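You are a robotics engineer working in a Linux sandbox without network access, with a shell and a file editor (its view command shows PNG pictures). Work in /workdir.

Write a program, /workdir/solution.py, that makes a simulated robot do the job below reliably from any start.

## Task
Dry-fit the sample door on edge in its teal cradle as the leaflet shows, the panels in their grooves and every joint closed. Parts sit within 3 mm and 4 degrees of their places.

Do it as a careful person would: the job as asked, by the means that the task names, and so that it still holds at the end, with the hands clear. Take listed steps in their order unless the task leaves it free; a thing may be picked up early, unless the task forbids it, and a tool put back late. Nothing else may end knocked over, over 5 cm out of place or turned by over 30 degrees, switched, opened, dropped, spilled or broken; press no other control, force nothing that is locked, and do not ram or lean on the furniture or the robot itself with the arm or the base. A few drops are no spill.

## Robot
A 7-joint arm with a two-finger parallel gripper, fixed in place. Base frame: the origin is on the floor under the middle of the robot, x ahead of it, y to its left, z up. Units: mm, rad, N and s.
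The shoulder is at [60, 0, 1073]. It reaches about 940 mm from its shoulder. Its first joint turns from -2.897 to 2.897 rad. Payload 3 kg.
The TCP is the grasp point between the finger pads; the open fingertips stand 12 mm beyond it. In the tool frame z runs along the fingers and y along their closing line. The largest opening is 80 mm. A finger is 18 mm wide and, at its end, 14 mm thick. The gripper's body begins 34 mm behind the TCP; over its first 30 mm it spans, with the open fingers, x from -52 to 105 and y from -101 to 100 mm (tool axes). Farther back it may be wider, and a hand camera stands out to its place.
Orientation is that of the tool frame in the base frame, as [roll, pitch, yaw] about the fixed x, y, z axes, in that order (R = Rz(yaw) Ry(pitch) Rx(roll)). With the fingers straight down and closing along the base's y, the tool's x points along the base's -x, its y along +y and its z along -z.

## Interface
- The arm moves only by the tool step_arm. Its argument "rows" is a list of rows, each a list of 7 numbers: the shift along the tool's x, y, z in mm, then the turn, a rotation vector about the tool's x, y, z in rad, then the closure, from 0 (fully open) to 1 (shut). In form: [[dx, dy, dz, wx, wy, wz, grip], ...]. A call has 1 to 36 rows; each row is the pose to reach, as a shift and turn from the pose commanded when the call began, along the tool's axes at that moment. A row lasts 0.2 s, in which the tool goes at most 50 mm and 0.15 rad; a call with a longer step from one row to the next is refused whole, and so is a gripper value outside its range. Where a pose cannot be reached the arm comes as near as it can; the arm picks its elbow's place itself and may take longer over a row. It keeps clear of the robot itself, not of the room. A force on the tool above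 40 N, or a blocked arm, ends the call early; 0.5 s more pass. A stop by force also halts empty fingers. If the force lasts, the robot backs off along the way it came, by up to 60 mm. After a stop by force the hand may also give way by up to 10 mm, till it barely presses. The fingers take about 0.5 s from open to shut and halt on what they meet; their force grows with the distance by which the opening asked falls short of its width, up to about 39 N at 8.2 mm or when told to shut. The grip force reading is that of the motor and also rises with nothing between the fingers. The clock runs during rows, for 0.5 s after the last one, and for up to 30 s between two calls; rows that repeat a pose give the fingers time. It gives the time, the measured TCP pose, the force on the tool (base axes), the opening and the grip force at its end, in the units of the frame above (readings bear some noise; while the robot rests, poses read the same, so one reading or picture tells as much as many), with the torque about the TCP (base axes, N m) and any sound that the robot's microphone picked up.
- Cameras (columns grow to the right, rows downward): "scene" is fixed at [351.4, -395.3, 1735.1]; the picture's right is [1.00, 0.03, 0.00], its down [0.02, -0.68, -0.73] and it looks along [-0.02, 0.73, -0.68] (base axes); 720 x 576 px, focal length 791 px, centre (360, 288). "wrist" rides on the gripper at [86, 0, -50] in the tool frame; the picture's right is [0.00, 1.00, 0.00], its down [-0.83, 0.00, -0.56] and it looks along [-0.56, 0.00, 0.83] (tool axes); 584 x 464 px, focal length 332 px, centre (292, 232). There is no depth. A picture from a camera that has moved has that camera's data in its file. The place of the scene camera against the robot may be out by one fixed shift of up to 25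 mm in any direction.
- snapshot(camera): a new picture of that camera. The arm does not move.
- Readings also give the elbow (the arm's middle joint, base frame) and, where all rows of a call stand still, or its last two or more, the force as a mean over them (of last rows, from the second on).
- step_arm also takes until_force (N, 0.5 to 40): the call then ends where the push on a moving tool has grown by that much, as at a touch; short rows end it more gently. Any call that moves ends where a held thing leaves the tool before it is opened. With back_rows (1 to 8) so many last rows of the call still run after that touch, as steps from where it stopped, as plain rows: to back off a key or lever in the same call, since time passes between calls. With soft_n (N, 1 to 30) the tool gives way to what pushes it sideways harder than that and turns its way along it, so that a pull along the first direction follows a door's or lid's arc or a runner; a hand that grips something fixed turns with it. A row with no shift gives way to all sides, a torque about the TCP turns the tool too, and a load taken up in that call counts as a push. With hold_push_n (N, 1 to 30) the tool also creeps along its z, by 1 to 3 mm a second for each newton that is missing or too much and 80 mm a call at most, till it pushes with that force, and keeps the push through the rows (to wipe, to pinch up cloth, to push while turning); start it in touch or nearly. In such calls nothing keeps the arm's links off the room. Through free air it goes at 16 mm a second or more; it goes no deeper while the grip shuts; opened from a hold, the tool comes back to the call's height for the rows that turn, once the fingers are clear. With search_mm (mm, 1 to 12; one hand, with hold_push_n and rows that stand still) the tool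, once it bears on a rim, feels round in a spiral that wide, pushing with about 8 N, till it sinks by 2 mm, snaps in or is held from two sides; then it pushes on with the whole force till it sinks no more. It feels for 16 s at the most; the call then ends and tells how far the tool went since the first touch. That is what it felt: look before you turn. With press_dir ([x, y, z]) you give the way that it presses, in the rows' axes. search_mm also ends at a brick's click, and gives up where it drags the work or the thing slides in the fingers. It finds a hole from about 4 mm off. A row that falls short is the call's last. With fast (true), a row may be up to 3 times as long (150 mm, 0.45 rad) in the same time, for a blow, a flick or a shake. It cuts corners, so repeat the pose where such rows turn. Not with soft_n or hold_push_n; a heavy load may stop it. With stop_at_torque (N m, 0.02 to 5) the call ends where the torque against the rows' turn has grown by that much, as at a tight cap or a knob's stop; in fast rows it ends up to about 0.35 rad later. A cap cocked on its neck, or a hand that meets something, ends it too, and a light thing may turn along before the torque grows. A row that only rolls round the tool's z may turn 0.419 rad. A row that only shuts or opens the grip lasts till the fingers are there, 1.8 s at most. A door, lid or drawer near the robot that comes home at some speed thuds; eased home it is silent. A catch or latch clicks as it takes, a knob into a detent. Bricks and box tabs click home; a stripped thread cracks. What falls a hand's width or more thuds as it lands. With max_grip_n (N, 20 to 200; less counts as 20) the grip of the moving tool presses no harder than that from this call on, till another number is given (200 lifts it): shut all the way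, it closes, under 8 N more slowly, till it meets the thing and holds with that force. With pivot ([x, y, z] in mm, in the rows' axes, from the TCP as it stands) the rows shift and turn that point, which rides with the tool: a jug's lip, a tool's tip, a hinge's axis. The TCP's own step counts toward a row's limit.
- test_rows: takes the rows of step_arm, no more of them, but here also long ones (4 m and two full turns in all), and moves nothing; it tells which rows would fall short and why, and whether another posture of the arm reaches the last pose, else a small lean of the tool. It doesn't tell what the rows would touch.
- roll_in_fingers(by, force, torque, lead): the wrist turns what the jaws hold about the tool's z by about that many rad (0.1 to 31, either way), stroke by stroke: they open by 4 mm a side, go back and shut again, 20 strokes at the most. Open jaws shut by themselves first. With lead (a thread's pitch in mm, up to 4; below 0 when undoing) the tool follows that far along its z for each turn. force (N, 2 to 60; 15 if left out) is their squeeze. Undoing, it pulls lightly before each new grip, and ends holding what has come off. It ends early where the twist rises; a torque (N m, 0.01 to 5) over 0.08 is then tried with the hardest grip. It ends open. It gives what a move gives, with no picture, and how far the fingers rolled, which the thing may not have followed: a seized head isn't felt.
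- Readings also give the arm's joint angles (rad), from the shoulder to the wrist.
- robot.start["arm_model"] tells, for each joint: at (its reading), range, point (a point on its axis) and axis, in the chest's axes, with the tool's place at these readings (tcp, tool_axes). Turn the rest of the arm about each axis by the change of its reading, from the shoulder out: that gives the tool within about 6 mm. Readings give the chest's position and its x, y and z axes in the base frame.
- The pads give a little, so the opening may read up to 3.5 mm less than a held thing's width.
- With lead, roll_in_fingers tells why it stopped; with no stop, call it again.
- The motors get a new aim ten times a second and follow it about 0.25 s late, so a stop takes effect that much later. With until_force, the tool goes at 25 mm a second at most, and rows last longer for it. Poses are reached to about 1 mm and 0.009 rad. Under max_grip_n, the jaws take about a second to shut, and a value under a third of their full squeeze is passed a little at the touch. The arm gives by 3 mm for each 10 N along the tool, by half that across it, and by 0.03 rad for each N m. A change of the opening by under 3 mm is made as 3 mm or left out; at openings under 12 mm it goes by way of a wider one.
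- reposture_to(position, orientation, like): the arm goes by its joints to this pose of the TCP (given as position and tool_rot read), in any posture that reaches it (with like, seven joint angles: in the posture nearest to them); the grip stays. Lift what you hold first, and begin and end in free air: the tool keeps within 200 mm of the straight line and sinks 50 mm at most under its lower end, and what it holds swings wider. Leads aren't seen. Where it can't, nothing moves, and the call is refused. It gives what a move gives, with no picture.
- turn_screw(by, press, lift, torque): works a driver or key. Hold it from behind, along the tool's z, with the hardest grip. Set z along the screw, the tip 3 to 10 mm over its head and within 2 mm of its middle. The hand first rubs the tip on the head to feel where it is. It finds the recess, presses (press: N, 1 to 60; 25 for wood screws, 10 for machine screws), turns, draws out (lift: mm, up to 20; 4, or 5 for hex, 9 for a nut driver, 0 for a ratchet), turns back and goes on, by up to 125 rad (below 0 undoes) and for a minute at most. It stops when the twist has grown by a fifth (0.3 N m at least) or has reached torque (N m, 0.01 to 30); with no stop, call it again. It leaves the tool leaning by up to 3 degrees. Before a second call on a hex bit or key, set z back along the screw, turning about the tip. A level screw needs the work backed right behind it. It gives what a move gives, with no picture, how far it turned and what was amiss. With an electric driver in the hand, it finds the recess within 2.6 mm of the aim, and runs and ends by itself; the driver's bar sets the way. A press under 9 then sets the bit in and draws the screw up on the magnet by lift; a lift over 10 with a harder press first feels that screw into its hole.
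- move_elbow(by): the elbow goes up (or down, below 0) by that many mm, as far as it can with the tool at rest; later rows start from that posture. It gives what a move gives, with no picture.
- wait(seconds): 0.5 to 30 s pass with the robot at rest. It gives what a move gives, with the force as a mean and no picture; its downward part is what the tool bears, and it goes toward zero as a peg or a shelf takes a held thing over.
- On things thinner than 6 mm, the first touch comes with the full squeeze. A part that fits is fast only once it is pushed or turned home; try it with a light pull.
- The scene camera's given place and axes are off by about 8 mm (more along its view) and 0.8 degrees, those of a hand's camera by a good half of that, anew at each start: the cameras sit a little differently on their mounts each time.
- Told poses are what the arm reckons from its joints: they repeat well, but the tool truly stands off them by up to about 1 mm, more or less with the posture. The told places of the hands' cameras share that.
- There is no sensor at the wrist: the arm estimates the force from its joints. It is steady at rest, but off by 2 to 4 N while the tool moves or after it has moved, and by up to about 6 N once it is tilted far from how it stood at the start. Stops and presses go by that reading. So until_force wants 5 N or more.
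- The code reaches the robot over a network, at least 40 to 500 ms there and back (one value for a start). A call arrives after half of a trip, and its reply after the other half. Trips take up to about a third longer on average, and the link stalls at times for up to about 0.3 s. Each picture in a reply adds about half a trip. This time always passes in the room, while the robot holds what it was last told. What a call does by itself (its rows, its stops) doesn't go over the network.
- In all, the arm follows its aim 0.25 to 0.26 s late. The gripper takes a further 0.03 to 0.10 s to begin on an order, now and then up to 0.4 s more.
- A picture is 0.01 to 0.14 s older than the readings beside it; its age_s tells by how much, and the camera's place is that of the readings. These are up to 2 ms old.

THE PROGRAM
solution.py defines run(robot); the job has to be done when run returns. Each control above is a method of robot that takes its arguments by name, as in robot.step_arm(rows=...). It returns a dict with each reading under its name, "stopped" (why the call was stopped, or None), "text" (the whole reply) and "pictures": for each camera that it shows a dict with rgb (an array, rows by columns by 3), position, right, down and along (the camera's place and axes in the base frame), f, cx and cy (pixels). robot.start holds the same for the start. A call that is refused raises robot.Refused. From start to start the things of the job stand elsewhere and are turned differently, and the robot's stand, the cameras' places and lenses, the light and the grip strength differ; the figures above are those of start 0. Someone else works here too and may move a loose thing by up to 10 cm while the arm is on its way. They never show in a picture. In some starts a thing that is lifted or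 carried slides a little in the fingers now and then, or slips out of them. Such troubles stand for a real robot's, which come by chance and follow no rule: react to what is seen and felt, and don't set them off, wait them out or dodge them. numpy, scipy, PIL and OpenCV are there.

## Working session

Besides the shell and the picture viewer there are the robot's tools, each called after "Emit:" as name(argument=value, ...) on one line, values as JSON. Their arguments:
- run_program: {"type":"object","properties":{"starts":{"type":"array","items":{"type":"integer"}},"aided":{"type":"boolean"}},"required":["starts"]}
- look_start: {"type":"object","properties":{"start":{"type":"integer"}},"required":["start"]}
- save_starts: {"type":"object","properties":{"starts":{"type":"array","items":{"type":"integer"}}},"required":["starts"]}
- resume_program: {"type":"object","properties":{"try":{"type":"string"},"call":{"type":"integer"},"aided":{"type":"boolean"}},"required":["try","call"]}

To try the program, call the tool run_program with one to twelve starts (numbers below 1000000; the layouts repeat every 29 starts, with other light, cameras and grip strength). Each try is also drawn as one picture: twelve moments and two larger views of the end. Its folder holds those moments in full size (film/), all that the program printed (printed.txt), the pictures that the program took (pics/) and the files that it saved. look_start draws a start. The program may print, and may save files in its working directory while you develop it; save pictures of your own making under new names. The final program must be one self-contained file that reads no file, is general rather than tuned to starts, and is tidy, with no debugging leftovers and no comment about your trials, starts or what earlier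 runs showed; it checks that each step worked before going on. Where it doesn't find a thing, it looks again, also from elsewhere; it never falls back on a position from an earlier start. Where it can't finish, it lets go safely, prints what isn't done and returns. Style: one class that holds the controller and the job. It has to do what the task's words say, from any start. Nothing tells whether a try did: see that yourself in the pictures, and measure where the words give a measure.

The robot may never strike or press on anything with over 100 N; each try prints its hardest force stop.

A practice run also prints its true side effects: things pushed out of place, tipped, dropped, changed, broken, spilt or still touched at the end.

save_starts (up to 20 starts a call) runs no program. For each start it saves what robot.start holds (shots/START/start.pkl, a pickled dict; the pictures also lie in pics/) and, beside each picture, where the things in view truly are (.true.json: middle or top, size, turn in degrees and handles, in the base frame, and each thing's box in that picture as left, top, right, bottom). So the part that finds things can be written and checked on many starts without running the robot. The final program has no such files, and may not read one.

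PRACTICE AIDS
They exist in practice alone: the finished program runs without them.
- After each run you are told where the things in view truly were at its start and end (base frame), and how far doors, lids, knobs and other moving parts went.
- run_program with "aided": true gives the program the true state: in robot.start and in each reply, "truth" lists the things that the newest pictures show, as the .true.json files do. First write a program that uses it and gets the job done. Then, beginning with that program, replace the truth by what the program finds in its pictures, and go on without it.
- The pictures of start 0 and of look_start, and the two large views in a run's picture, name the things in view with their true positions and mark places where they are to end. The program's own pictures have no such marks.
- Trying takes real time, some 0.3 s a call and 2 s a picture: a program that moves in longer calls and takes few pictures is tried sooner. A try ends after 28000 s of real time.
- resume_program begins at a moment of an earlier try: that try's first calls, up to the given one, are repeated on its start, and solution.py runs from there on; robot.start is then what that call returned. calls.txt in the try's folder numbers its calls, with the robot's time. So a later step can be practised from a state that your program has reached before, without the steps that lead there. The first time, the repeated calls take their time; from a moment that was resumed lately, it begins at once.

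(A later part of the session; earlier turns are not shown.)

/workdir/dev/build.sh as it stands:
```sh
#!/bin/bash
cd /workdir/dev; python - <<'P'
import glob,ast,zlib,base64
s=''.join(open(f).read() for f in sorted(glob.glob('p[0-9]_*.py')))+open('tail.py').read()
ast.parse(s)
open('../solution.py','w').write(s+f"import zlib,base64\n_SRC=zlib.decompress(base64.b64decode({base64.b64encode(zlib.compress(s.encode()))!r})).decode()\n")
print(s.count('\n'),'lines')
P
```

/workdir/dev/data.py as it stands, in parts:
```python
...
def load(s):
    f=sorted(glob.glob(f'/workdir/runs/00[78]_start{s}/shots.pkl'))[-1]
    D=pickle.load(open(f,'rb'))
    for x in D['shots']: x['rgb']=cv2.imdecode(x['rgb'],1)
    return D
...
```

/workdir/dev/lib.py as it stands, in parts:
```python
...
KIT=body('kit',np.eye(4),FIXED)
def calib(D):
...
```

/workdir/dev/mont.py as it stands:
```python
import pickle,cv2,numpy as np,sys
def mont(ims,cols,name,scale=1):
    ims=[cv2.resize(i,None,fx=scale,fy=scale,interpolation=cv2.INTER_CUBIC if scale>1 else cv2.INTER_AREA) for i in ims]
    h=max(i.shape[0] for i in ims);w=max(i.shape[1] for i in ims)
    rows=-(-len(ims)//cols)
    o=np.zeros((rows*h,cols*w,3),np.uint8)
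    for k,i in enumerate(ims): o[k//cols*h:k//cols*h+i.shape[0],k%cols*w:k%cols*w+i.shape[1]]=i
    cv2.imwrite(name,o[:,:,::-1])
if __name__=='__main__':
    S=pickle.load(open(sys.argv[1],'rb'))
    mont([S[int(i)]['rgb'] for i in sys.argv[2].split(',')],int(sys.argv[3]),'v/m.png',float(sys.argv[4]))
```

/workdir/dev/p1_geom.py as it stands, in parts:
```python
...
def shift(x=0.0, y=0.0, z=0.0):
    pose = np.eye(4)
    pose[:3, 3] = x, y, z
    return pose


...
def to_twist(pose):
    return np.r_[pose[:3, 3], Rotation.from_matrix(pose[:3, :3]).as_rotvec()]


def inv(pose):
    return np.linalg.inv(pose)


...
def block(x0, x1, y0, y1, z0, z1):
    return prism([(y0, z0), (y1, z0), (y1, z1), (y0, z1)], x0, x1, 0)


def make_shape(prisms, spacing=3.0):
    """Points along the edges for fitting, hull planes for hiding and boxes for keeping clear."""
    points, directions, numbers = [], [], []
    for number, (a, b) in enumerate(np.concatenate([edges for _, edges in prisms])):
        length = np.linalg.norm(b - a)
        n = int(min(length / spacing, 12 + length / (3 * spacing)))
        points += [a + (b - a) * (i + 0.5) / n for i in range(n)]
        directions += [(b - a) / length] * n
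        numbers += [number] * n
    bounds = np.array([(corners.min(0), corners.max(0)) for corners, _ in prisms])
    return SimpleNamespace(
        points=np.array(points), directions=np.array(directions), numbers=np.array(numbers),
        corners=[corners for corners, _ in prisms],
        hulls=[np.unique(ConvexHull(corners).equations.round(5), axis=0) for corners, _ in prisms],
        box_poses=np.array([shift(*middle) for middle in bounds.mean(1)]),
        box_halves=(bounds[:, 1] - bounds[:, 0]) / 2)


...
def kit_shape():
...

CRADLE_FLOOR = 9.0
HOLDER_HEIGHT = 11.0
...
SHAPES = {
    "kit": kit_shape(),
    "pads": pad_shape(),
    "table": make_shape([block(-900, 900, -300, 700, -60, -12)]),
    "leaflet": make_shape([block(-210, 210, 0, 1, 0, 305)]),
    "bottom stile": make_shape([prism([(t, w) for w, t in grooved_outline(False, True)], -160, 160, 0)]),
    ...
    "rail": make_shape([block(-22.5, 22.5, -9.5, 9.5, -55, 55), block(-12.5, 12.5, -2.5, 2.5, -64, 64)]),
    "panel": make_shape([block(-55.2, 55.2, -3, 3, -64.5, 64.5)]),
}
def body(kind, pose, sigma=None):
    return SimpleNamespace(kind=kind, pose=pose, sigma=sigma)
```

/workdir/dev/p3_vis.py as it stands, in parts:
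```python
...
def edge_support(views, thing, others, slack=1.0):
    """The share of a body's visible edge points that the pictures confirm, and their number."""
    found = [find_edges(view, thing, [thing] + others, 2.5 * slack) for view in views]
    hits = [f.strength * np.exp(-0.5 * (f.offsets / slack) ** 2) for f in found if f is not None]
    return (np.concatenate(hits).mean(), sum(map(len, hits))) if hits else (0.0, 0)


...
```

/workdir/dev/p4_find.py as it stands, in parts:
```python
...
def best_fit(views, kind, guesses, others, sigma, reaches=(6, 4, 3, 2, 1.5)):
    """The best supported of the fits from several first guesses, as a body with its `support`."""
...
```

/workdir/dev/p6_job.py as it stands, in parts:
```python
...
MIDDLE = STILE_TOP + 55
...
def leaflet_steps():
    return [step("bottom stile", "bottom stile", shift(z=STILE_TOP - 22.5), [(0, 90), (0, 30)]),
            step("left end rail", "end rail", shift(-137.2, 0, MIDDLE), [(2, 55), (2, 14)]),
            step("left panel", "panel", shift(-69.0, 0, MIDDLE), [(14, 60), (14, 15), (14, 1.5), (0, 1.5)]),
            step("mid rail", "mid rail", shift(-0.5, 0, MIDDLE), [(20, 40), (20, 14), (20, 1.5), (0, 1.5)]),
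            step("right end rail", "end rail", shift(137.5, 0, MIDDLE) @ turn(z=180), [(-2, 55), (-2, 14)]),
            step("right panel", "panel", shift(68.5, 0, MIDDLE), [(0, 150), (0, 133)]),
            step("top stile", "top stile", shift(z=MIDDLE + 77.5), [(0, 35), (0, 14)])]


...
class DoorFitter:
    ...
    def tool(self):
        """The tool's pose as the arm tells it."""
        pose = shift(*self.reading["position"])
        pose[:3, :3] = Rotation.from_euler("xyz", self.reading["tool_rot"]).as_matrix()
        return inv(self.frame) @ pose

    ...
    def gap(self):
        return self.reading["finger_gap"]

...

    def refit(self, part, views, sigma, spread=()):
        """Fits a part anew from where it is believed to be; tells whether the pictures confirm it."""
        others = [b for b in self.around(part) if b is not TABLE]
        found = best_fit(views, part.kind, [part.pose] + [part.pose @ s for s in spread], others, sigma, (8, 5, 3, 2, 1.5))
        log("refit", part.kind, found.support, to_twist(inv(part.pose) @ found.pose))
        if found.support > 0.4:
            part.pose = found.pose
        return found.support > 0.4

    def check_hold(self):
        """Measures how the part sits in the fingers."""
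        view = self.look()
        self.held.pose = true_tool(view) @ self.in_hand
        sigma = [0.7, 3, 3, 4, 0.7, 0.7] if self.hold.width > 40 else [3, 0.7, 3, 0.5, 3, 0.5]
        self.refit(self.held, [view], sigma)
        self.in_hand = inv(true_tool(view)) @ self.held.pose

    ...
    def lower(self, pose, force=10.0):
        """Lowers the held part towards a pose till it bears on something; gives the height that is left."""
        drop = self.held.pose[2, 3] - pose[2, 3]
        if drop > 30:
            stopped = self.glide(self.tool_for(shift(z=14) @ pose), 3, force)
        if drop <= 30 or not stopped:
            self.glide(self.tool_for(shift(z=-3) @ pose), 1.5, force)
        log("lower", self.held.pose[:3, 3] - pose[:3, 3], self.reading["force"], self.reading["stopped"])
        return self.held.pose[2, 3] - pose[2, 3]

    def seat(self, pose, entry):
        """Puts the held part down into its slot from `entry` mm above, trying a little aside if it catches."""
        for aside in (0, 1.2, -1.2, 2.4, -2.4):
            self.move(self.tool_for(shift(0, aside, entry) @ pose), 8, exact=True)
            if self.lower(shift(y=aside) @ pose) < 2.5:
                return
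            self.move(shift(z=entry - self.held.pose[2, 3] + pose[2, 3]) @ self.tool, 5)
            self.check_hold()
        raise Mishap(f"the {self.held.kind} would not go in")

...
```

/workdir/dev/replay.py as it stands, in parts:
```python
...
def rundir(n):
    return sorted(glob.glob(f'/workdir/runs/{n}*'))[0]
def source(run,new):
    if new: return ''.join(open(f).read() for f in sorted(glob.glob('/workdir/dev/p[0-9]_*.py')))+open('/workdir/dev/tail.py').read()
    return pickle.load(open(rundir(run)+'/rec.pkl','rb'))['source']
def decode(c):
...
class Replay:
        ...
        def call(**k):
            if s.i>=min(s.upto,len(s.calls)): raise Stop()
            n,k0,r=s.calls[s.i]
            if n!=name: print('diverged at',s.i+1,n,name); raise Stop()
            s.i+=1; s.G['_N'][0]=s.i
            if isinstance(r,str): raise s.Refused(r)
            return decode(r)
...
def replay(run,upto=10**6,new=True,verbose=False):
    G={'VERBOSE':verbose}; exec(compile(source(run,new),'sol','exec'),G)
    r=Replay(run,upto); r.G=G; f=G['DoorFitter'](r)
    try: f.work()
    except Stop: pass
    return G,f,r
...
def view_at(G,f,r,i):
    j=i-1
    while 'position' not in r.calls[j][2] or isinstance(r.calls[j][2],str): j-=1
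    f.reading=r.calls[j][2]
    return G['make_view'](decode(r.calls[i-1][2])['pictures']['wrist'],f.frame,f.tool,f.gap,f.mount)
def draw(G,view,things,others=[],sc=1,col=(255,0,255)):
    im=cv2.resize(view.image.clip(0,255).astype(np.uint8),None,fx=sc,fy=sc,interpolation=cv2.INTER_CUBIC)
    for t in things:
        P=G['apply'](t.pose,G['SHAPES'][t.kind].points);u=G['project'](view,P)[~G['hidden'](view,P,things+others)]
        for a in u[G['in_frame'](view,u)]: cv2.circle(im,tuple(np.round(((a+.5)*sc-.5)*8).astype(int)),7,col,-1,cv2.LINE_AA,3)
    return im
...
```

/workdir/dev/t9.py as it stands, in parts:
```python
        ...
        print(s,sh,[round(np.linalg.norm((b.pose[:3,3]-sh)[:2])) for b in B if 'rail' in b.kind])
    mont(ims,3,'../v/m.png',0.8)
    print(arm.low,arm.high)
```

View /workdir/v/m.png

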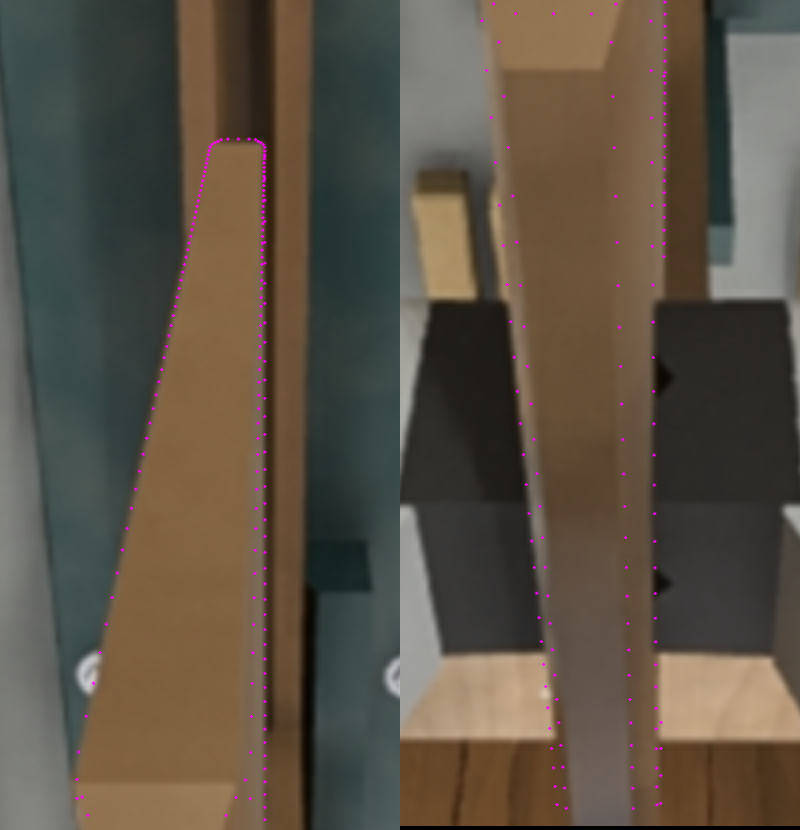

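```bash
cd /workdir/dev; cat > t10.py <<'E'
from replay import *
G,f,r=replay('009',79); globals().update(G)
V=[view_at(G,f,r,i) for i in (80,82)]
def loft(levels):
    rings=np.array([[(sx*x,sy*y,z) for sx,sy in((1,1),(-1,1),(-1,-1),(1,-1))] for x,y,z in levels],float)
    edges=[np.stack([rings,np.roll(rings,1,1)],2).reshape(-1,2,3),np.stack([rings[:-1],rings[1:]],2).reshape(-1,2,3)]
    return rings.reshape(-1,3),np.concatenate(edges)
res=[]
for t,h,c in product((3,4,5,6,8),(1.5,1.8,2.1),(1,1.5,2,3,4,5)):
    SHAPES['panel']=make_shape([loft([(55.2-c,h,-64.5),(55.2,3,t-64.5),(55.2,3,64.5-t),(55.2-c,h,64.5)])],0.5)
    v=V[0];p0=v.tool@f.in_hand
    b=best_fit([v],'panel',[p0],[],[1,.7,1,.5,1,.5],(6,4,3,2,1.5))
    res.append((b.support,t,h,c,to_twist(inv(p0)@b.pose)*[1,1,1,57,57,57],b,SHAPES['panel']))
res.sort(key=lambda x:-x[0])
for x in res[:12]: print(*x[:5])
SHAPES['panel']=res[0][6]
im=draw(G,V[0],[res[0][5]],sc=4)[200:,900:1300]
mont([im[:600],im[550:1150],im[1100:]],3,'../v/m.png',1.3)
E
python t10.py
```

```text
0.6785414023115873 3 1.8 3 [-0.27 -0.82  0.49 -0.29  0.03  0.16]
0.6775805604645774 4 1.8 2 [-0.11 -0.85  1.24 -0.26 -0.18  0.19]
0.6738659017313808 5 2.1 1 [-0.21 -0.74  1.3  -0.39 -0.53  0.08]
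0.673101163619408 3 1.8 2 [-0.13 -0.84  0.84 -0.26  0.08  0.16]
0.6698827440909807 5 1.8 1 [ 0.15 -0.87  2.28 -0.26 -0.32  0.16]
0.6673227708539827 3 1.8 4 [-0.25 -0.83  0.57 -0.28  0.04  0.17]
0.6669180937733238 4 1.8 1.5 [-0.05 -0.86  1.34 -0.25 -0.17  0.18]
0.6668430270051584 3 1.8 1 [-0.02 -0.85  0.8  -0.27  0.    0.14]
0.6663814809892042 4 1.8 1 [ 0.01 -0.86  1.31 -0.26 -0.21  0.17]
0.6662314661778489 3 1.8 1.5 [-0.1  -0.85  0.88 -0.26  0.08  0.16]
0.6655126774159811 3 1.8 5 [-0.22 -0.83  0.61 -0.28  0.05  0.16]
0.663812143809276 5 1.5 1 [ 0.22 -0.87  2.53 -0.26 -0.27  0.15]
```

View /workdir/v/m.png

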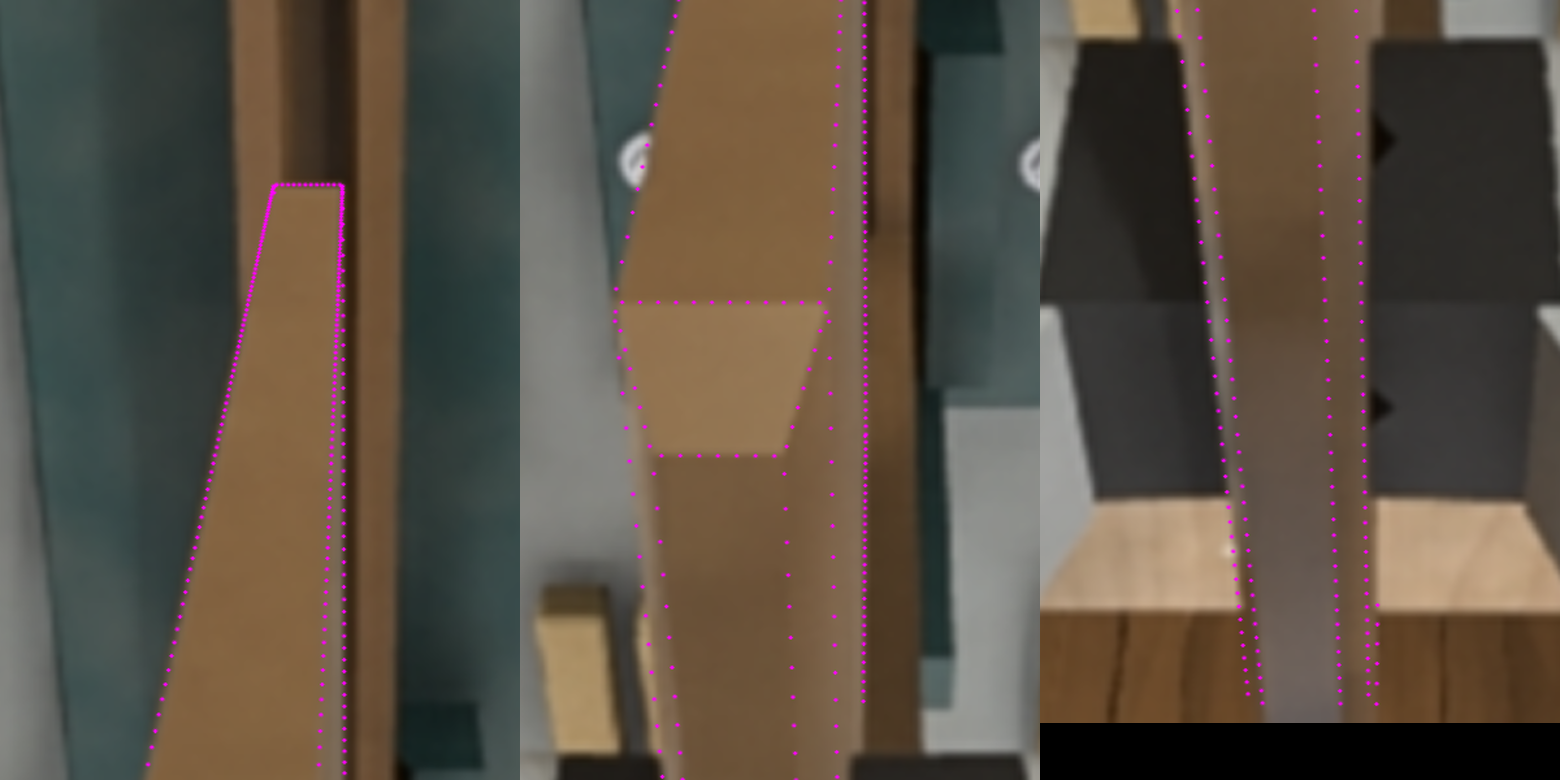

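```bash
cd /workdir/dev; python - <<'E'
s=open('p1_geom.py').read()
s=s.replace('''def make_shape(''','''def loft(levels):
    """Corners and edges of a solid through rectangles given as (half width, half thickness, z)."""
    rings = np.array([[(x, y, z), (-x, y, z), (-x, -y, z), (x, -y, z)] for x, y, z in levels], float)
    pairs = (rings, np.roll(rings, 1, 1)), (rings[:-1], rings[1:])
    return rings.reshape(-1, 3), np.concatenate([np.stack(pair, 2).reshape(-1, 2, 3) for pair in pairs])


def make_shape(''',1)
s=s.replace('make_shape([block(-55.2, 55.2, -3, 3, -64.5, 64.5)])','make_shape([loft([(52.2, 1.8, -64.5), (55.2, 3, -61.5), (55.2, 3, 61.5), (52.2, 1.8, 64.5)])], 1.0)')
s=s.replace('CRADLE_FLOOR = 9.0','CRADLE_FLOOR = 10.0')
open('p1_geom.py','w').write(s)
s=open('p6_job.py').read()
s=s.replace('shift(-69.0, 0, MIDDLE)','shift(-69.0, 0, MIDDLE - 0.5)').replace('shift(68.5, 0, MIDDLE)','shift(68.5, 0, MIDDLE - 0.5)')
s=s.replace('''self.reading["force"], self.reading["stopped"])''','''self.reading["force"], bool(self.reading["stopped"]))''')
open('p6_job.py','w').write(s)
E
cat > t11.py <<'E'
from lib import *
import lib
for fl in (8,9,10,11):
    lib.CRADLE_FLOOR=fl; SHAPES['kit']=lib.kit_shape()
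    o=[]
    for s in (0,2,5,8,16):
        D=load(s); k,W=calib(D); o.append((edge_support(W,KIT,[])[0],k[2,3]))
    print(fl,np.array(o).T)
E
python t11.py; ./build.sh
```

```text
8 [[  0.72   0.76   0.72   0.7    0.63]
 [731.61 731.78 731.33 731.62 732.48]]
9 [[  0.73   0.76   0.72   0.71   0.63]
 [731.55 731.7  731.29 731.25 732.33]]
10 [[  0.73   0.76   0.72   0.7    0.63]
 [731.46 731.59 731.21 730.96 732.21]]
11 [[  0.72   0.75   0.71   0.69   0.63]
 [731.37 731.46 731.1  730.76 732.08]]
1098 lines
```

Emit:
run_program(starts=[0], aided=true)

```text
start 0: the program ran to its end; ended at 176 s after 111 calls; force stops 0; side effects: door panel b is still touched; picture: runs/010_start0/film.png
truly, at the start (base frame, mm): door stile middle [329.0, 456.0, 754.0], turned -45.0 degrees; door stile middle [481.0, 608.0, 754.0], turned -45.0 degrees; end rail middle [82.0, 802.0, 741.0], turned -57.0 degrees; mid rail middle [143.0, 577.0, 741.0], turned -55.0 degrees; end rail middle [104.0, 654.0, 741.0], turned 74.0 degrees; door panel middle [580.0, 269.0, 796.0], turned -45.0 degrees; door panel middle [658.0, 346.0, 796.0], turned -45.0 degrees; door cradle middle [403.0, 530.0, 777.0], turned -45.0 degrees; sample door kit board middle [403.0, 530.0, 743.0], turned -45.0 degrees
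truly, at the end (base frame, mm): door stile middle [402.0, 530.0, 765.0], turned -45.0 degrees; door stile middle [481.0, 608.0, 754.0], turned -45.0 degrees; end rail middle [82.0, 802.0, 741.0], turned -57.0 degrees; mid rail middle [143.0, 577.0, 741.0], turned -56.0 degrees; end rail middle [307.0, 626.0, 842.0], turned -45.0 degrees; door panel middle [580.0, 269.0, 796.0], turned -45.0 degrees; door panel middle [360.0, 572.0, 845.0], turned -45.0 degrees; door cradle middle [403.0, 530.0, 777.0], turned -45.0 degrees; sample door kit board middle [403.0, 530.0, 743.0], turned -45.0 degrees; sample door leaflet middle [583.0, 741.0, 853.0], turned -41.0 degrees
calls 111 real 189 | ^^^^^^
  File "solution.py", line 964, in seat
    raise Mishap(f"the {self.held.kind} would not go in")
<run_path>.Mishap: the panel would not go in
```

```bash
cd /workdir; cat runs/010_start0/log.txt | cut -c1-200 | tail -n +16
```

```text
58 lower [-0.14 0.17 0.91] [-2.6 -1.4 7.7] False
64 refit end rail 0.73 [0.47 -0.02 -0.63 -0.62 0.09 0.05]
64 STEP left panel
64 pick panel 0 28 [310.8 50.5 63.6 0.06 0.02 0.07] [0 0 50.5 180 0 0]
66 refit panel 0.86 [-0.74 -0.64 1.2 -0.03 0 -0.05]
75 gap 6 38.8 [1.9 1.1 -0.7]
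79 refit panel 0.66 [0.69 -0.78 3.6 -0.08 1 0.06]
81 refit panel 0.77 [1.1 -0.48 3.7 0.31 0.82 -0.01]
85 lower [-0.22 0.21 10.3] [-0.4 -1.6 0] True
87 refit panel 0.75 [0.57 0.51 0.56 -0.03 0.09 0.11]
91 lower [0.37 0.3 11] [0.2 -2.7 0.3] True
93 refit panel 0.76 [-0.17 -0.62 1.1 -0.2 0.28 -0.05]
97 lower [0.36 0.46 11.9] [-1.1 -1.1 0] True
99 refit panel 0.75 [-0.43 0.28 -1.2 0.25 -0.2 0.04]
103 lower [0.29 0.43 10.8] [-0.1 -2.2 -0.6] True
105 refit panel 0.75 [0.8 -0.54 1.7 -0.37 0.39 -0.01]
109 lower [0.2 0.58 12.2] [0.3 -2.4 -1.2] True
111 refit panel 0.69 [1.4 1.2 -2.7 0.14 -2.2 -0.58]
111 Traceback (most recent call last):
  File "solution.py", line 1093, in run
    try: _run(rec)
         ~~~~^^^^^
  File "solution.py", line 1061, in run
    DoorFitter(robot).work()
    ~~~~~~~~~~~~~~~~~~~~~~^^
  File "solution.py", line 1052, in work
    self.do_step(job)
    ~~~~~~~~~~~~^^^^^
  File "solution.py", line 1037, in do_step
    self.put_in(job, part)
    ~~~~~~~~~~~^^^^^^^^^^^
  File "solution.py", line 1014, in put_in
    self.seat(shift(x) @ plan.target, low)
    ~~~~~~~~~^^^^^^^^^^^^^^^^^^^^^^^^^^^^^
  File "solution.py", line 964, in seat
    raise Mishap(f"the {self.held.kind} would not go in")
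<run_path>.Mishap: the panel would not go in
```

```bash
cd /workdir/dev; cat > t10.py <<'E'
from replay import *
G,f,r=replay('010',78); globals().update(G)
V=[view_at(G,f,r,i) for i in (79,81)]
ims=[]
for v in V:
    p0=v.tool@f.in_hand
    for reaches in [(8,5,3,2,1.5),(4,3,2,1.5),(3,2,1.5,1.5,1.5,1.5,1.5)]:
        b=best_fit([v],'panel',[p0],[],[3,.7,3,.5,3,.5],reaches)
        print(b.support,to_twist(inv(p0)@b.pose)*[1,1,1,57,57,57])
        if reaches[0]==8: ims.append(draw(G,v,[b],sc=3)[200:,680:1000])
    ims.append(draw(G,v,[body('panel',p0)],sc=3)[200:,680:1000])
mont(ims,4,'../v/m.png',1)
E
python t10.py
```

```text
0.6602642755151833 [ 0.73 -0.78  3.75 -0.07  1.05  0.06]
0.6885714034066671 [-0.37 -0.6   0.83 -0.25  0.55  0.14]
0.6873674762464899 [-0.4  -0.59  0.75 -0.25  0.54  0.14]
0.7375698908204013 [-0.09 -0.87  1.52 -0.14  0.71  0.12]
0.7408887097596037 [-0.37 -0.83  0.89 -0.18  0.63  0.14]
0.7402465179235925 [-0.37 -0.82  0.88 -0.18  0.63  0.14]
```

View /workdir/v/m.png

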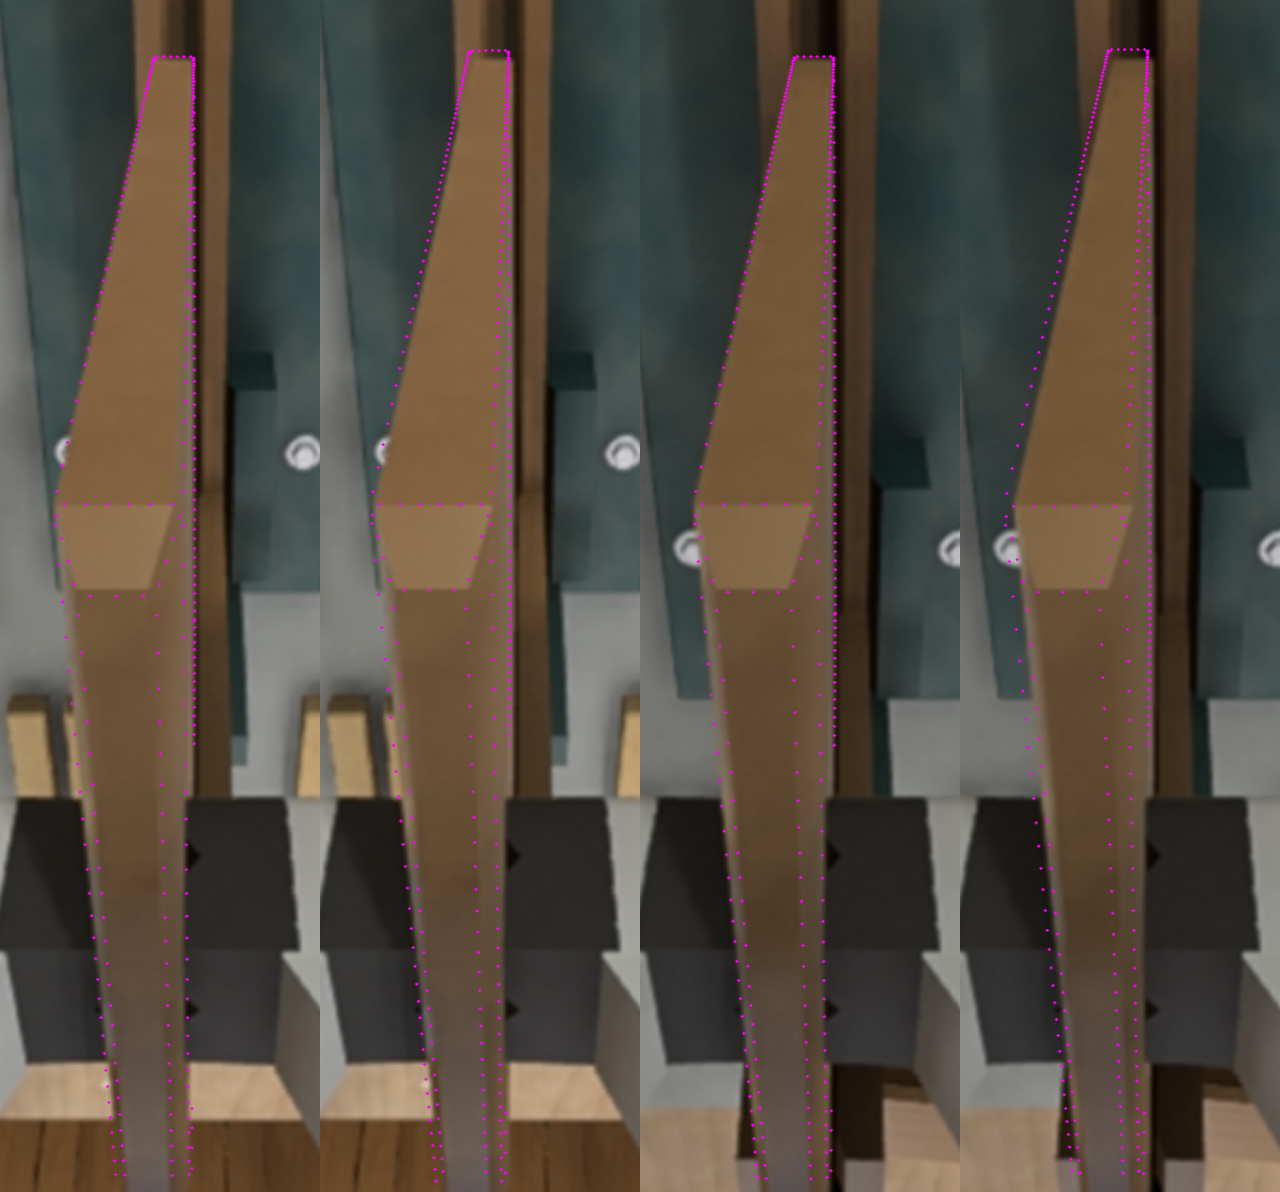

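```bash
cd /workdir/dev; python - <<'E'
s=open('p6_job.py').read()
s=s.replace("def refit(self, part, views, sigma, spread=()):","def refit(self, part, views, sigma, spread=(), reaches=(8, 5, 3, 2, 1.5)):")
s=s.replace("others, sigma, (8, 5, 3, 2, 1.5))","others, sigma, reaches)")
s=s.replace("self.refit(self.held, [view], sigma)","self.refit(self.held, [view], sigma, reaches=(4, 3, 2, 1.5))\n        self.robot.snapshot(camera='scene')")
s=s.replace("[3, 0.7, 3, 0.5, 3, 0.5]","[1, 0.7, 1, 0.5, 1, 0.5]")
s=s.replace("pose) < 2.5:\n","pose) < 4:\n")
open('p6_job.py','w').write(s)
E
./build.sh
```

```text
1099 lines
```

Emit:
run_program(starts=[0], aided=true)

```text
start 0: the program ran to its end; ended at 270 s after 185 calls; force stops 0; side effects: door panel b is still touched; picture: runs/011_start0/film.png
truly, at the start (base frame, mm): door stile middle [329.0, 456.0, 754.0], turned -45.0 degrees; door stile middle [481.0, 608.0, 754.0], turned -45.0 degrees; end rail middle [82.0, 802.0, 741.0], turned -57.0 degrees; mid rail middle [143.0, 577.0, 741.0], turned -55.0 degrees; end rail middle [104.0, 654.0, 741.0], turned 74.0 degrees; door panel middle [580.0, 269.0, 796.0], turned -45.0 degrees; door panel middle [658.0, 346.0, 796.0], turned -45.0 degrees; door cradle middle [403.0, 530.0, 777.0], turned -45.0 degrees; sample door kit board middle [403.0, 530.0, 743.0], turned -45.0 degrees
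truly, at the end (base frame, mm): door stile middle [402.0, 531.0, 765.0], turned -45.0 degrees; door stile middle [481.0, 608.0, 754.0], turned -45.0 degrees; end rail middle [82.0, 802.0, 741.0], turned -57.0 degrees; mid rail middle [143.0, 577.0, 741.0], turned -56.0 degrees; end rail middle [312.0, 620.0, 842.0], turned -46.0 degrees; door panel middle [580.0, 269.0, 796.0], turned -45.0 degrees; door panel middle [361.0, 571.0, 851.0], turned -45.0 degrees; door cradle middle [403.0, 530.0, 777.0], turned -45.0 degrees; sample door kit board middle [403.0, 530.0, 743.0], turned -45.0 degrees; sample door leaflet middle [583.0, 741.0, 853.0], turned -41.0 degrees
calls 185 real 304 | ^^^^^^
  File "solution.py", line 965, in seat
    raise Mishap(f"the {self.held.kind} would not go in")
<run_path>.Mishap: the panel would not go in
```

```bash
cd /workdir; cat runs/011_start0/log.txt | cut -c1-200 | tail -n +16
```

```text
59 lower [0.24 -0.28 0.34] [-0.3 -0.4 2.1] True
65 refit end rail 0.72 [-0.35 0.23 0.13 -0.45 0.16 -0.03]
65 STEP left panel
65 pick panel 0 28 [310.8 50.6 64.1 0.19 -0.07 0.05] [0 0 50.5 180 0 0]
67 refit panel 0.85 [-0.71 -0.68 1 -0.17 0.12 -0.03]
76 gap 6 38.8 [1.5 -0.2 -0.4]
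80 refit panel 0.67 [-0.46 -0.53 0.68 -0.34 0.44 0.05]
83 refit panel 0.7 [0.47 0 0.25 0.08 0.08 0.08]
88 lower [-0.21 0.85 2.2] [0 -3.4 7.9] False
90 slide [1.9 0.92 2.1] [2.9 -6.1 9.8] False
91 lower [-1.2 1.2 2.2] [1.3 -2.3 -0.9] True
96 refit panel 0.5 [-0.25 0.07 1.5 -0.6 -0.17 -0.12]
96 pick panel 0 28 [-68.5 1.2 113.2 -0.61 0.06 -0.02] [0 0 50.5 180 0 0]
98 refit panel 0.84 [0.98 -1.1 0.15 0.59 -0.17 -0.1]
107 gap 6 38.9 [0.8 -1.3 -1]
109 slide [1.4 1 3.4] [1.6 -4.4 6.8] False
110 lower [-0.49 0.85 3.3] [1.7 -3.4 -1.1] True
115 refit panel 0.54 [-1.5 0.18 0.2 -0.7 -0.1 -0.12]
115 pick panel 0 28 [-69.5 1 113 -0.63 0.01 0.08] [0 0 50.5 180 0 0]
117 refit panel 0.83 [0.92 -1.1 0.38 0.53 -0.09 0.1]
126 gap 6 38.8 [0.8 -1.4 -2.6]
131 refit panel 0.49 [-0.94 0.26 0.79 -0.63 0.22 -0.06]
131 pick panel 0 28 [-69.5 0.2 114.1 -0.73 0.14 0.12] [0 0 50.5 180 0 0]
133 refit panel 0.83 [0.7 -0.55 0.36 0.7 0.06 -0.18]
142 gap 6 39.1 [1.9 -0.5 -0.4]
147 refit panel 0.6 [0.39 -0.77 0.68 -0.23 0.06 0]
150 refit panel 0.67 [-0.07 0.01 0.8 0.15 0.07 -0.02]
155 lower [0.6 0.36 7.2] [0.4 -2 0.1] True
157 refit panel 0.7 [0.68 0.08 -0.28 0.05 0.52 -0.04]
162 lower [-0.15 0.29 7.3] [-0.4 -1.2 -1.1] True
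164 refit panel 0.69 [-0.3 -0.79 -0.62 -0.41 0.02 0.11]
168 lower [-0.38 0.55 6.7] [0.3 -3.1 0.2] True
170 refit panel 0.65 [1.4 0.26 -0.68 0.07 -1.1 -0.08]
175 lower [0.33 -0.09 5.9] [0.6 -1 -1] True
177 refit panel 0.68 [-0.75 -0.26 -0.49 -0.37 0.22 -0.07]
182 lower [0.07 0.64 4.8] [0.7 -1.3 -1.7] True
184 refit panel 0.68 [1.6 0.31 -1 0.22 -1.2 -0.09]
185 Traceback (most recent call last):
  File "solution.py", line 1094, in run
    try: _run(rec)
         ~~~~^^^^^
  File "solution.py", line 1062, in run
    DoorFitter(robot).work()
    ~~~~~~~~~~~~~~~~~~~~~~^^
  File "solution.py", line 1053, in work
    self.do_step(job)
    ~~~~~~~~~~~~^^^^^
  File "solution.py", line 1038, in do_step
    self.put_in(job, part)
    ~~~~~~~~~~~^^^^^^^^^^^
  File "solution.py", line 1015, in put_in
    self.seat(shift(x) @ plan.target, low)
    ~~~~~~~~~^^^^^^^^^^^^^^^^^^^^^^^^^^^^^
  File "solution.py", line 965, in seat
    raise Mishap(f"the {self.held.kind} would not go in")
<run_path>.Mishap: the panel would not go in
```

```bash
cd /workdir/dev; cat > tr.py <<'E'
from replay import *
import re
from scipy.spatial.transform import Rotation
run=sys.argv[1]; a=int(sys.argv[2]); b=int(sys.argv[3])
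R=pickle.load(open(rundir(run)+'/rec.pkl','rb'))
def things(r):
    t=r.get('truth'); return (t['things'] if isinstance(t,dict) else t) or []
c=[x for call in R['calls'] if not isinstance(call[2],str) for x in things(call[2]) if x['name']=='door cradle'][0]
A=Rotation.from_euler('z',c['yaw'],degrees=True).as_matrix(); O=np.array([*c['centre'][:2],732])
k=lambda p:(np.array(p)-O)@A
for i in range(a,min(b,len(R['calls']))+1):
    n,kw,r=R['calls'][i-1]
    if isinstance(r,str): print(i,n,'REFUSED',r[:100]); continue
    if n=='snapshot':
        print(i,kw['camera'],' '.join(f"{x['name'].replace('door ','')[:3]}{k(x['centre']).round(1)}{(x['yaw']-c['yaw']+180)%360-180:.0f}/{x['tilt']}" for x in things(r) if re.search('stile|rail|panel',x['name']) and (len(sys.argv)>4 or abs(k(x['centre'])[1])<30 or k(x['centre'])[2]>80)))
    else:
        print(i,n[:4],k(r['position']).round(1),'F',(np.array(r['force'])@A).round(1),'T',(np.array(r['torque'])@A),r['finger_gap'],(r['stopped'] or '')[:50],r.get('sound',''), np.round(kw['rows'][-1],1)[:3] if 'rows' in kw else '')
E
python tr.py 011 26 116; python replay.py pics 011 37,65,83,96,98,115 3 1.1
```

```text
26 wrist sti[-0.7 -0.7 64. ]0/0
27 scene sti[-0.7 -0.7 64. ]0/0
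28 step [ 0.   0.4 75.3] F [ 2.8  1.  -1.8] T [-0.    0.14 -0.01] 19.0   [-0.2 -0.5  2.2]
29 step [-0.1 -0.2 75.3] F [ 4.4  0.4 -2.1] T [-0.01  0.34  0.03] 19.0   [-0.3  0.1  0.3]
30 step [-0.   0.8 74.8] F [ 4.6 -0.5 -2.8] T [-0.01  0.17 -0.01] 19.0   [-0.2 -0.5  0.3]
31 step [-0.2 -0.1 46.3] F [2.1 0.6 0.6] T [0.02 0.04 0.02] 19.0 stopped in row 22: the force on the tool changed b  [-0.2  0.6 32.8]
32 step [-1.1  0.6 46.2] F [ 0.8 -0.3 -0.9] T [0.16 0.08 0.07] 33.0   [0. 0. 0.]
33 step [-1.1 -0.1 91. ] F [ 2.   0.1 -1.2] T [ 0.04  0.31 -0.06] 33.0   [  0.   -0.1 -45. ]
34 step [-1.3 -0.1 91.4] F [ 1.9  1.1 -1.1] T [-0.13  0.28 -0.1 ] 79.6   [0. 0. 0.]
35 repo [ -0.4 -27.6 302.9] F [ 2.9 -0.6 -2.3] T [-0.09  0.32 -0.11] 79.6   
36 wrist sti[-1.4 -0.  32. ]0/0
37 repo [-334.8 -143.5   86.3] F [-0.1 -0.7 -0.7] T [-0.04  0.11  0.  ] 79.6   
38 wrist sti[-1.4 -0.  32. ]0/0
39 step [-334.6 -143.3   86.4] F [ 0.1 -1.  -0.7] T [-0.01  0.12  0.02] 71.6   [0. 0. 0.]
40 step [-334.5 -143.3   46.7] F [ 0.2 -0.2 -1.5] T [-0.21 -0.11 -0.01] 71.6   [-27.9   0.9  28. ]
41 step [-334.2 -143.5   46.6] F [ 1.7 -0.8 -0.2] T [-0.18  0.14  0.12] 71.6   [-0.   0.3 -0.3]
42 step [-334.5 -144.    47.2] F [ 1.   0.  -0.2] T [-0.23  0.08 -0.09] 71.6   [-0.1  0.  -0.5]
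43 step [-334.8 -143.9   16.9] F [ 0.3 -1.6 -1. ] T [-0.09  0.04  0.06] 71.6   [-21.3  -0.3  21.5]
44 step [-334.5 -143.8   16.6] F [ 0.5 -0.6 -0.1] T [-0.11  0.07 -0.07] 71.6   [ 0.2 -0.1  0.2]
45 step [-334.5 -143.8   16.7] F [ 0.5 -0.5  0. ] T [-0.14  0.07 -0.07] 71.6   [ 0.1 -0.2 -0.2]
46 step [-334.6 -143.7   17. ] F [ 0.5 -0.1  0.5] T [-0.27  0.13 -0.12] 45.0   [0. 0. 0.]
47 step [-334.5 -143.7   86.9] F [-0.8 -1.3  1.1] T [-0.25  0.08 -0.13] 45.0   [ 49.4   0.  -49.6]
48 step [-334.2 -144.2  127.4] F [ 0.2 -0.4 -2.9] T [-0.06  0.01 -0.08] 45.0   [ 28.3   0.  -28.3]
49 repo [-136.9   -5.9  244.1] F [-0.9 -1.6 -0.1] T [ 0.08 -0.05 -0.16] 45.0   
50 step [-135.4   -6.2  204.7] F [-1.4 -3.5  1.5] T [0.16 0.   0.01] 45.0   [28.  -0.5 27.9]
51 wrist sti[-1.4 -0.  32. ]0/0 end[-135.1    0.7  164. ]0/180
52 scene sti[-1.4 -0.  32. ]0/0 end[-135.1    0.7  164. ]0/180
53 step [-137.5   -6.5  166.7] F [ 0.4 -1.4  0.3] T [0.19 0.12 0.12] 45.0   [27.6  1.2 27.4]
54 wrist sti[-1.4 -0.  32. ]0/0 end[-136.5    0.7  126. ]0/180
55 scene sti[-1.4 -0.  32. ]0/0 end[-136.5    0.7  126. ]0/180
56 step [-136.4   -7.8  163.2] F [-0.2 -0.9  0.4] T [ 0.11 -0.01 -0.01] 45.0   [ 2.5 -0.8  1.2]
57 step [-136.6   -5.8  164.5] F [-0.1 -1.3  0.1] T [ 0.18  0.03 -0.01] 45.0   [-0.9  0.3 -0.3]
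58 step [-137.    -8.6  164.6] F [-0.2 -0.1 -0.6] T [ 0.08  0.08 -0.06] 45.0   [ 1.4  0.1 -0.9]
59 step [-136.4   -7.8  150.4] F [ 0.1 -0.5  2.1] T [ 0.02  0.06 -0.04] 45.0 stopped in row 12: the force on the tool changed b  [11.8 -0.4 13. ]
60 step [-136.4   -7.8  150.4] F [-0.3 -0.1  2.1] T [ 0.01  0.05 -0.07] 59.0   [0. 0. 0.]
61 step [-136.1   -7.4  195.2] F [-0.6 -1.6  1.4] T [ 0.09 -0.04 -0.31] 59.0   [-32.3   0.3 -31.3]
62 step [-136.    -7.3  195.3] F [-0.4 -1.3  1.6] T [ 0.06 -0.02 -0.3 ] 80.0   [0. 0. 0.]
63 step [-136.    -7.1  235.4] F [ 0.  -1.6 -0.4] T [ 0.25  0.05 -0.07] 80.0   [-28.4   0.3 -28.1]
64 repo [-60.2 -28.1 302.4] F [ 1.8 -0.2 -1.3] T [-0.1   0.27 -0.03] 80.0   
65 wrist sti[-0.7  0.7 32. ]0/0 end[-136.5    0.7  110. ]0/180
66 repo [310.8  51.1 183.8] F [2.1 0.9 2.3] T [-0.13  0.24  0.05] 80.0   
67 wrist sti[-0.7  0.7 32. ]0/0 end[-136.5    0.7  110. ]0/180
68 step [310.7  51.1 183.7] F [2.  0.6 1.6] T [-0.07  0.25  0.03] 28.4   [0. 0. 0.]
69 step [310.6  50.2 145.7] F [ 3.5 -1.1  0.3] T [ 0.07  0.42 -0.02] 28.4   [-0.4  1.1 38.1]
70 step [310.8  49.9 145.6] F [ 2.8 -1.4 -0.4] T [ 0.07  0.37 -0.08] 28.4   [-0.2  0.2  0.1]
71 step [309.6  50.1 145.5] F [ 3.4 -1.1  0.9] T [0.09 0.37 0.01] 28.4   [-0.4 -0.2 -0. ]
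72 step [310.   49.9 115.7] F [2.5 0.6 0.2] T [-0.13  0.18  0.03] 28.4   [ 0.7  0.1 29.9]
73 step [310.3  50.3 116.2] F [ 2.  -0.8 -1.4] T [ 0.15  0.3  -0.02] 28.4   [ 0.4 -0.1  0.1]
74 step [310.8  49.9 115.1] F [ 1.2 -0.4 -0.2] T [0.08 0.12 0.04] 28.4   [0.1 0.2 0.6]
75 step [310.6  49.6 115. ] F [ 1.3 -0.8 -0.6] T [ 0.08  0.21 -0.02] 28.4   [-0.4 -0.1 -0.5]
76 step [310.5  49.9 115.5] F [ 1.2  0.9 -0.4] T [ 0.07  0.3  -0.07] 6.0   [0. 0. 0.]
77 step [310.7  49.8 186. ] F [-0.5 -0.4 -1.9] T [ 0.06 -0.03 -0.07] 6.0   [  0.4  -0.1 -70. ]
78 repo [-55.8  -0.1 309.8] F [ 2.2  0.8 -2.5] T [-0.08  0.27 -0.06] 6.0   
79 step [-53.3   0.3 219.3] F [ 0.5  0.1 -2.3] T [-0.04  0.12  0.03] 6.0   [ 1.  -0.4 90.3]
80 wrist sti[-0.7  0.7 32. ]0/0 end[-136.5    0.7  110. ]0/180 pan[-55.2  -0.  168. ]0/0
81 scene sti[-0.7  0.7 32. ]0/0 end[-136.5    0.7  110. ]0/180 pan[-55.2  -0.  168. ]0/0
82 step [-55.8   1.3 175.4] F [ 0.9 -1.5 -1.6] T [0.18 0.06 0.14] 6.0   [-2.1 -0.4 43.7]
83 wrist sti[-0.7  0.7 32. ]0/0 end[-136.5    0.7  110. ]0/180 pan[-56.6   1.4 124. ]0/0
84 scene sti[-0.7  0.7 32. ]0/0 end[-136.5    0.7  110. ]0/180 pan[-56.6   1.4 124. ]0/0
85 step [-56.6   0.6 173.2] F [ 2.4 -1.1 -1.7] T [0.07 0.3  0.14] 6.0   [-0.2  0.6  2. ]
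86 step [-55.4   0.8 173.8] F [ 2.6  0.4 -1.9] T [ 0.02  0.29 -0.04] 6.0   [ 0.7 -0.2 -0.2]
87 step [-55.9   0.7 172.6] F [ 2.3 -0.4 -1. ] T [0.06 0.26 0.07] 6.0   [-0.5  0.1  0.4]
88 step [-56.    1.6 160.6] F [ 2.4 -2.4  7.9] T [-0.03  0.13 -0.03] 6.0   [-0.2 -0.  17.2]
89 step [-56.    1.3 160.6] F [ 2.8 -2.8  8.8] T [-0.08  0.29 -0.05] 6.0   [-0.   0.   0.7]
90 step [-68.    1.6 160.5] F [ 6.4 -2.3  9.8] T [ 0.18  0.3  -0.01] 6.0   [-13.9   0.5   0.6]
91 step [-69.    2.  160.6] F [ 2.5 -0.7 -0.9] T [ 0.08  0.28 -0.01] 6.0 stopped in row 4: the force on the tool changed by  [-0.1  0.9  5.1]
92 step [-70.6   2.  160.5] F [ 1.8  0.3 -0.4] T [0.05 0.18 0.14] 20.0   [0. 0. 0.]
93 step [-69.3   2.  205.2] F [ 2.5  0.  -1.3] T [-0.03  0.25 -0.01] 20.0   [  0.6   0.2 -45. ]
94 step [-70.3   1.7 205.5] F [ 2.1 -0.4 -1. ] T [-0.01  0.24  0.03] 80.0   [0. 0. 0.]
95 repo [-60.2 -27.5 302.2] F [ 2.4 -0.3 -3.7] T [-0.09  0.15 -0.19] 80.0   
96 wrist sti[-0.7  0.7 32. ]0/0 end[-137.9    0.7  110. ]1/180 pan[-70.    0.7 109. ]0/0
97 repo [-68.5   2.6 233.5] F [ 2.5 -0.4 -0.5] T [ 0.12  0.32 -0.07] 80.0   
98 wrist sti[-0.7  0.7 32. ]0/0 end[-137.9    0.7  110. ]1/180 pan[-70.    0.7 109. ]0/0
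99 step [-68.5   2.2 233.2] F [ 0.7 -1.4 -0.9] T [ 0.18  0.06 -0.05] 28.0   [0. 0. 0.]
100 step [-68.2   0.5 193.3] F [ 0.9 -0.8 -1.1] T [0.06 0.18 0.01] 28.0   [ 0.3  1.2 40. ]
101 step [-68.2   0.4 193.2] F [ 0.6 -1.6 -0.5] T [0.18 0.12 0.01] 28.0   [-0.  -0.1  0.1]
102 step [-68.5   1.1 193.1] F [ 1.2 -0.2 -1. ] T [0.04 0.19 0.03] 28.0   [-0.  -0.3 -0. ]
103 step [-67.6   0.8 163.7] F [ 1.7 -1.  -2.1] T [0.06 0.18 0.03] 28.0   [ 0.3  0.5 29.9]
104 step [-68.7   0.5 162.4] F [ 2.5 -1.6 -0.9] T [0.11 0.19 0.06] 28.0   [-0.7  0.2  0.5]
105 step [-69.    0.4 164.2] F [ 1.6 -0.8 -1.6] T [ 0.1   0.21 -0.06] 28.0   [ 0.4 -0.1 -0.8]
106 step [-67.7   0.1 162.4] F [ 1.2 -0.9 -0.7] T [-0.    0.08 -0.04] 28.0   [ 0.7 -0.2  1. ]
107 step [-67.6   0.3 162.4] F [ 1.5 -0.4 -1. ] T [0.04 0.16 0.  ] 6.0   [0. 0. 0.]
108 step [-67.6   0.6 162.4] F [ 2.  -1.4  3. ] T [-0.    0.07  0.01] 6.0   [ 0.  -0.   2.4]
109 step [-68.1   1.3 162.7] F [ 4.2 -2.   6.8] T [-0.11  0.18 -0.06] 6.0   [-2.   0.1  1.6]
110 step [-68.6   1.3 162.6] F [ 3.6 -1.2 -1.1] T [-0.04  0.26 -0.02] 6.0 stopped in row 5: the force on the tool changed by  [-0.1  0.9  6.4]
111 step [-70.    1.1 162.5] F [ 3.  -1.6 -2.5] T [ 0.14  0.4  -0.01] 20.0   [0. 0. 0.]
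112 step [-69.8   0.9 207.6] F [ 1.6  1.  -0.9] T [-0.11  0.24 -0.16] 20.0   [  0.1   0.4 -45. ]
113 step [-70.1   0.8 207.5] F [ 1.7  0.6 -0.5] T [-0.04  0.28 -0.16] 79.8   [0. 0. 0.]
114 repo [-59.9 -27.5 302.4] F [ 1.6  0.2 -1.7] T [-0.04  0.23 -0.14] 79.8   
115 wrist sti[-0.7  0.7 32. ]0/0 end[-138.6   -0.   110. ]0/180 pan[-70.7  -0.  109. ]0/0
116 repo [-69.5   1.9 233.4] F [ 3.   0.4 -0.9] T [-0.11  0.33  0.01] 79.8   Traceback (most recent call last):
  File "/workdir/dev/replay.py", line 51, in <module>
    if sys.argv[1]=='pics': pics(sys.argv[2],[int(x) for x in sys.argv[3].split(',')],int(sys.argv[4]),float(sys.argv[5]))
                            ~~~~^^^^^^^^^^^^^^^^^^^^^^^^^^^^^^^^^^^^^^^^^^^^^^^^^^^^^^^^^^^^^^^^^^^^^^^^^^^^^^^^^^^^^^^^^^
  File "/workdir/dev/replay.py", line 38, in pics
    mont([list(decode(R[i-1][2])['pictures'].values())[0]['rgb'] for i in ids],cols,'/workdir/v/m.png',scale)
          ~~~~~~~~~~~~~~~~~~~~~~~~~~~~~~~~~~~~~~~~~~~~^^^
IndexError: list index out of range
```

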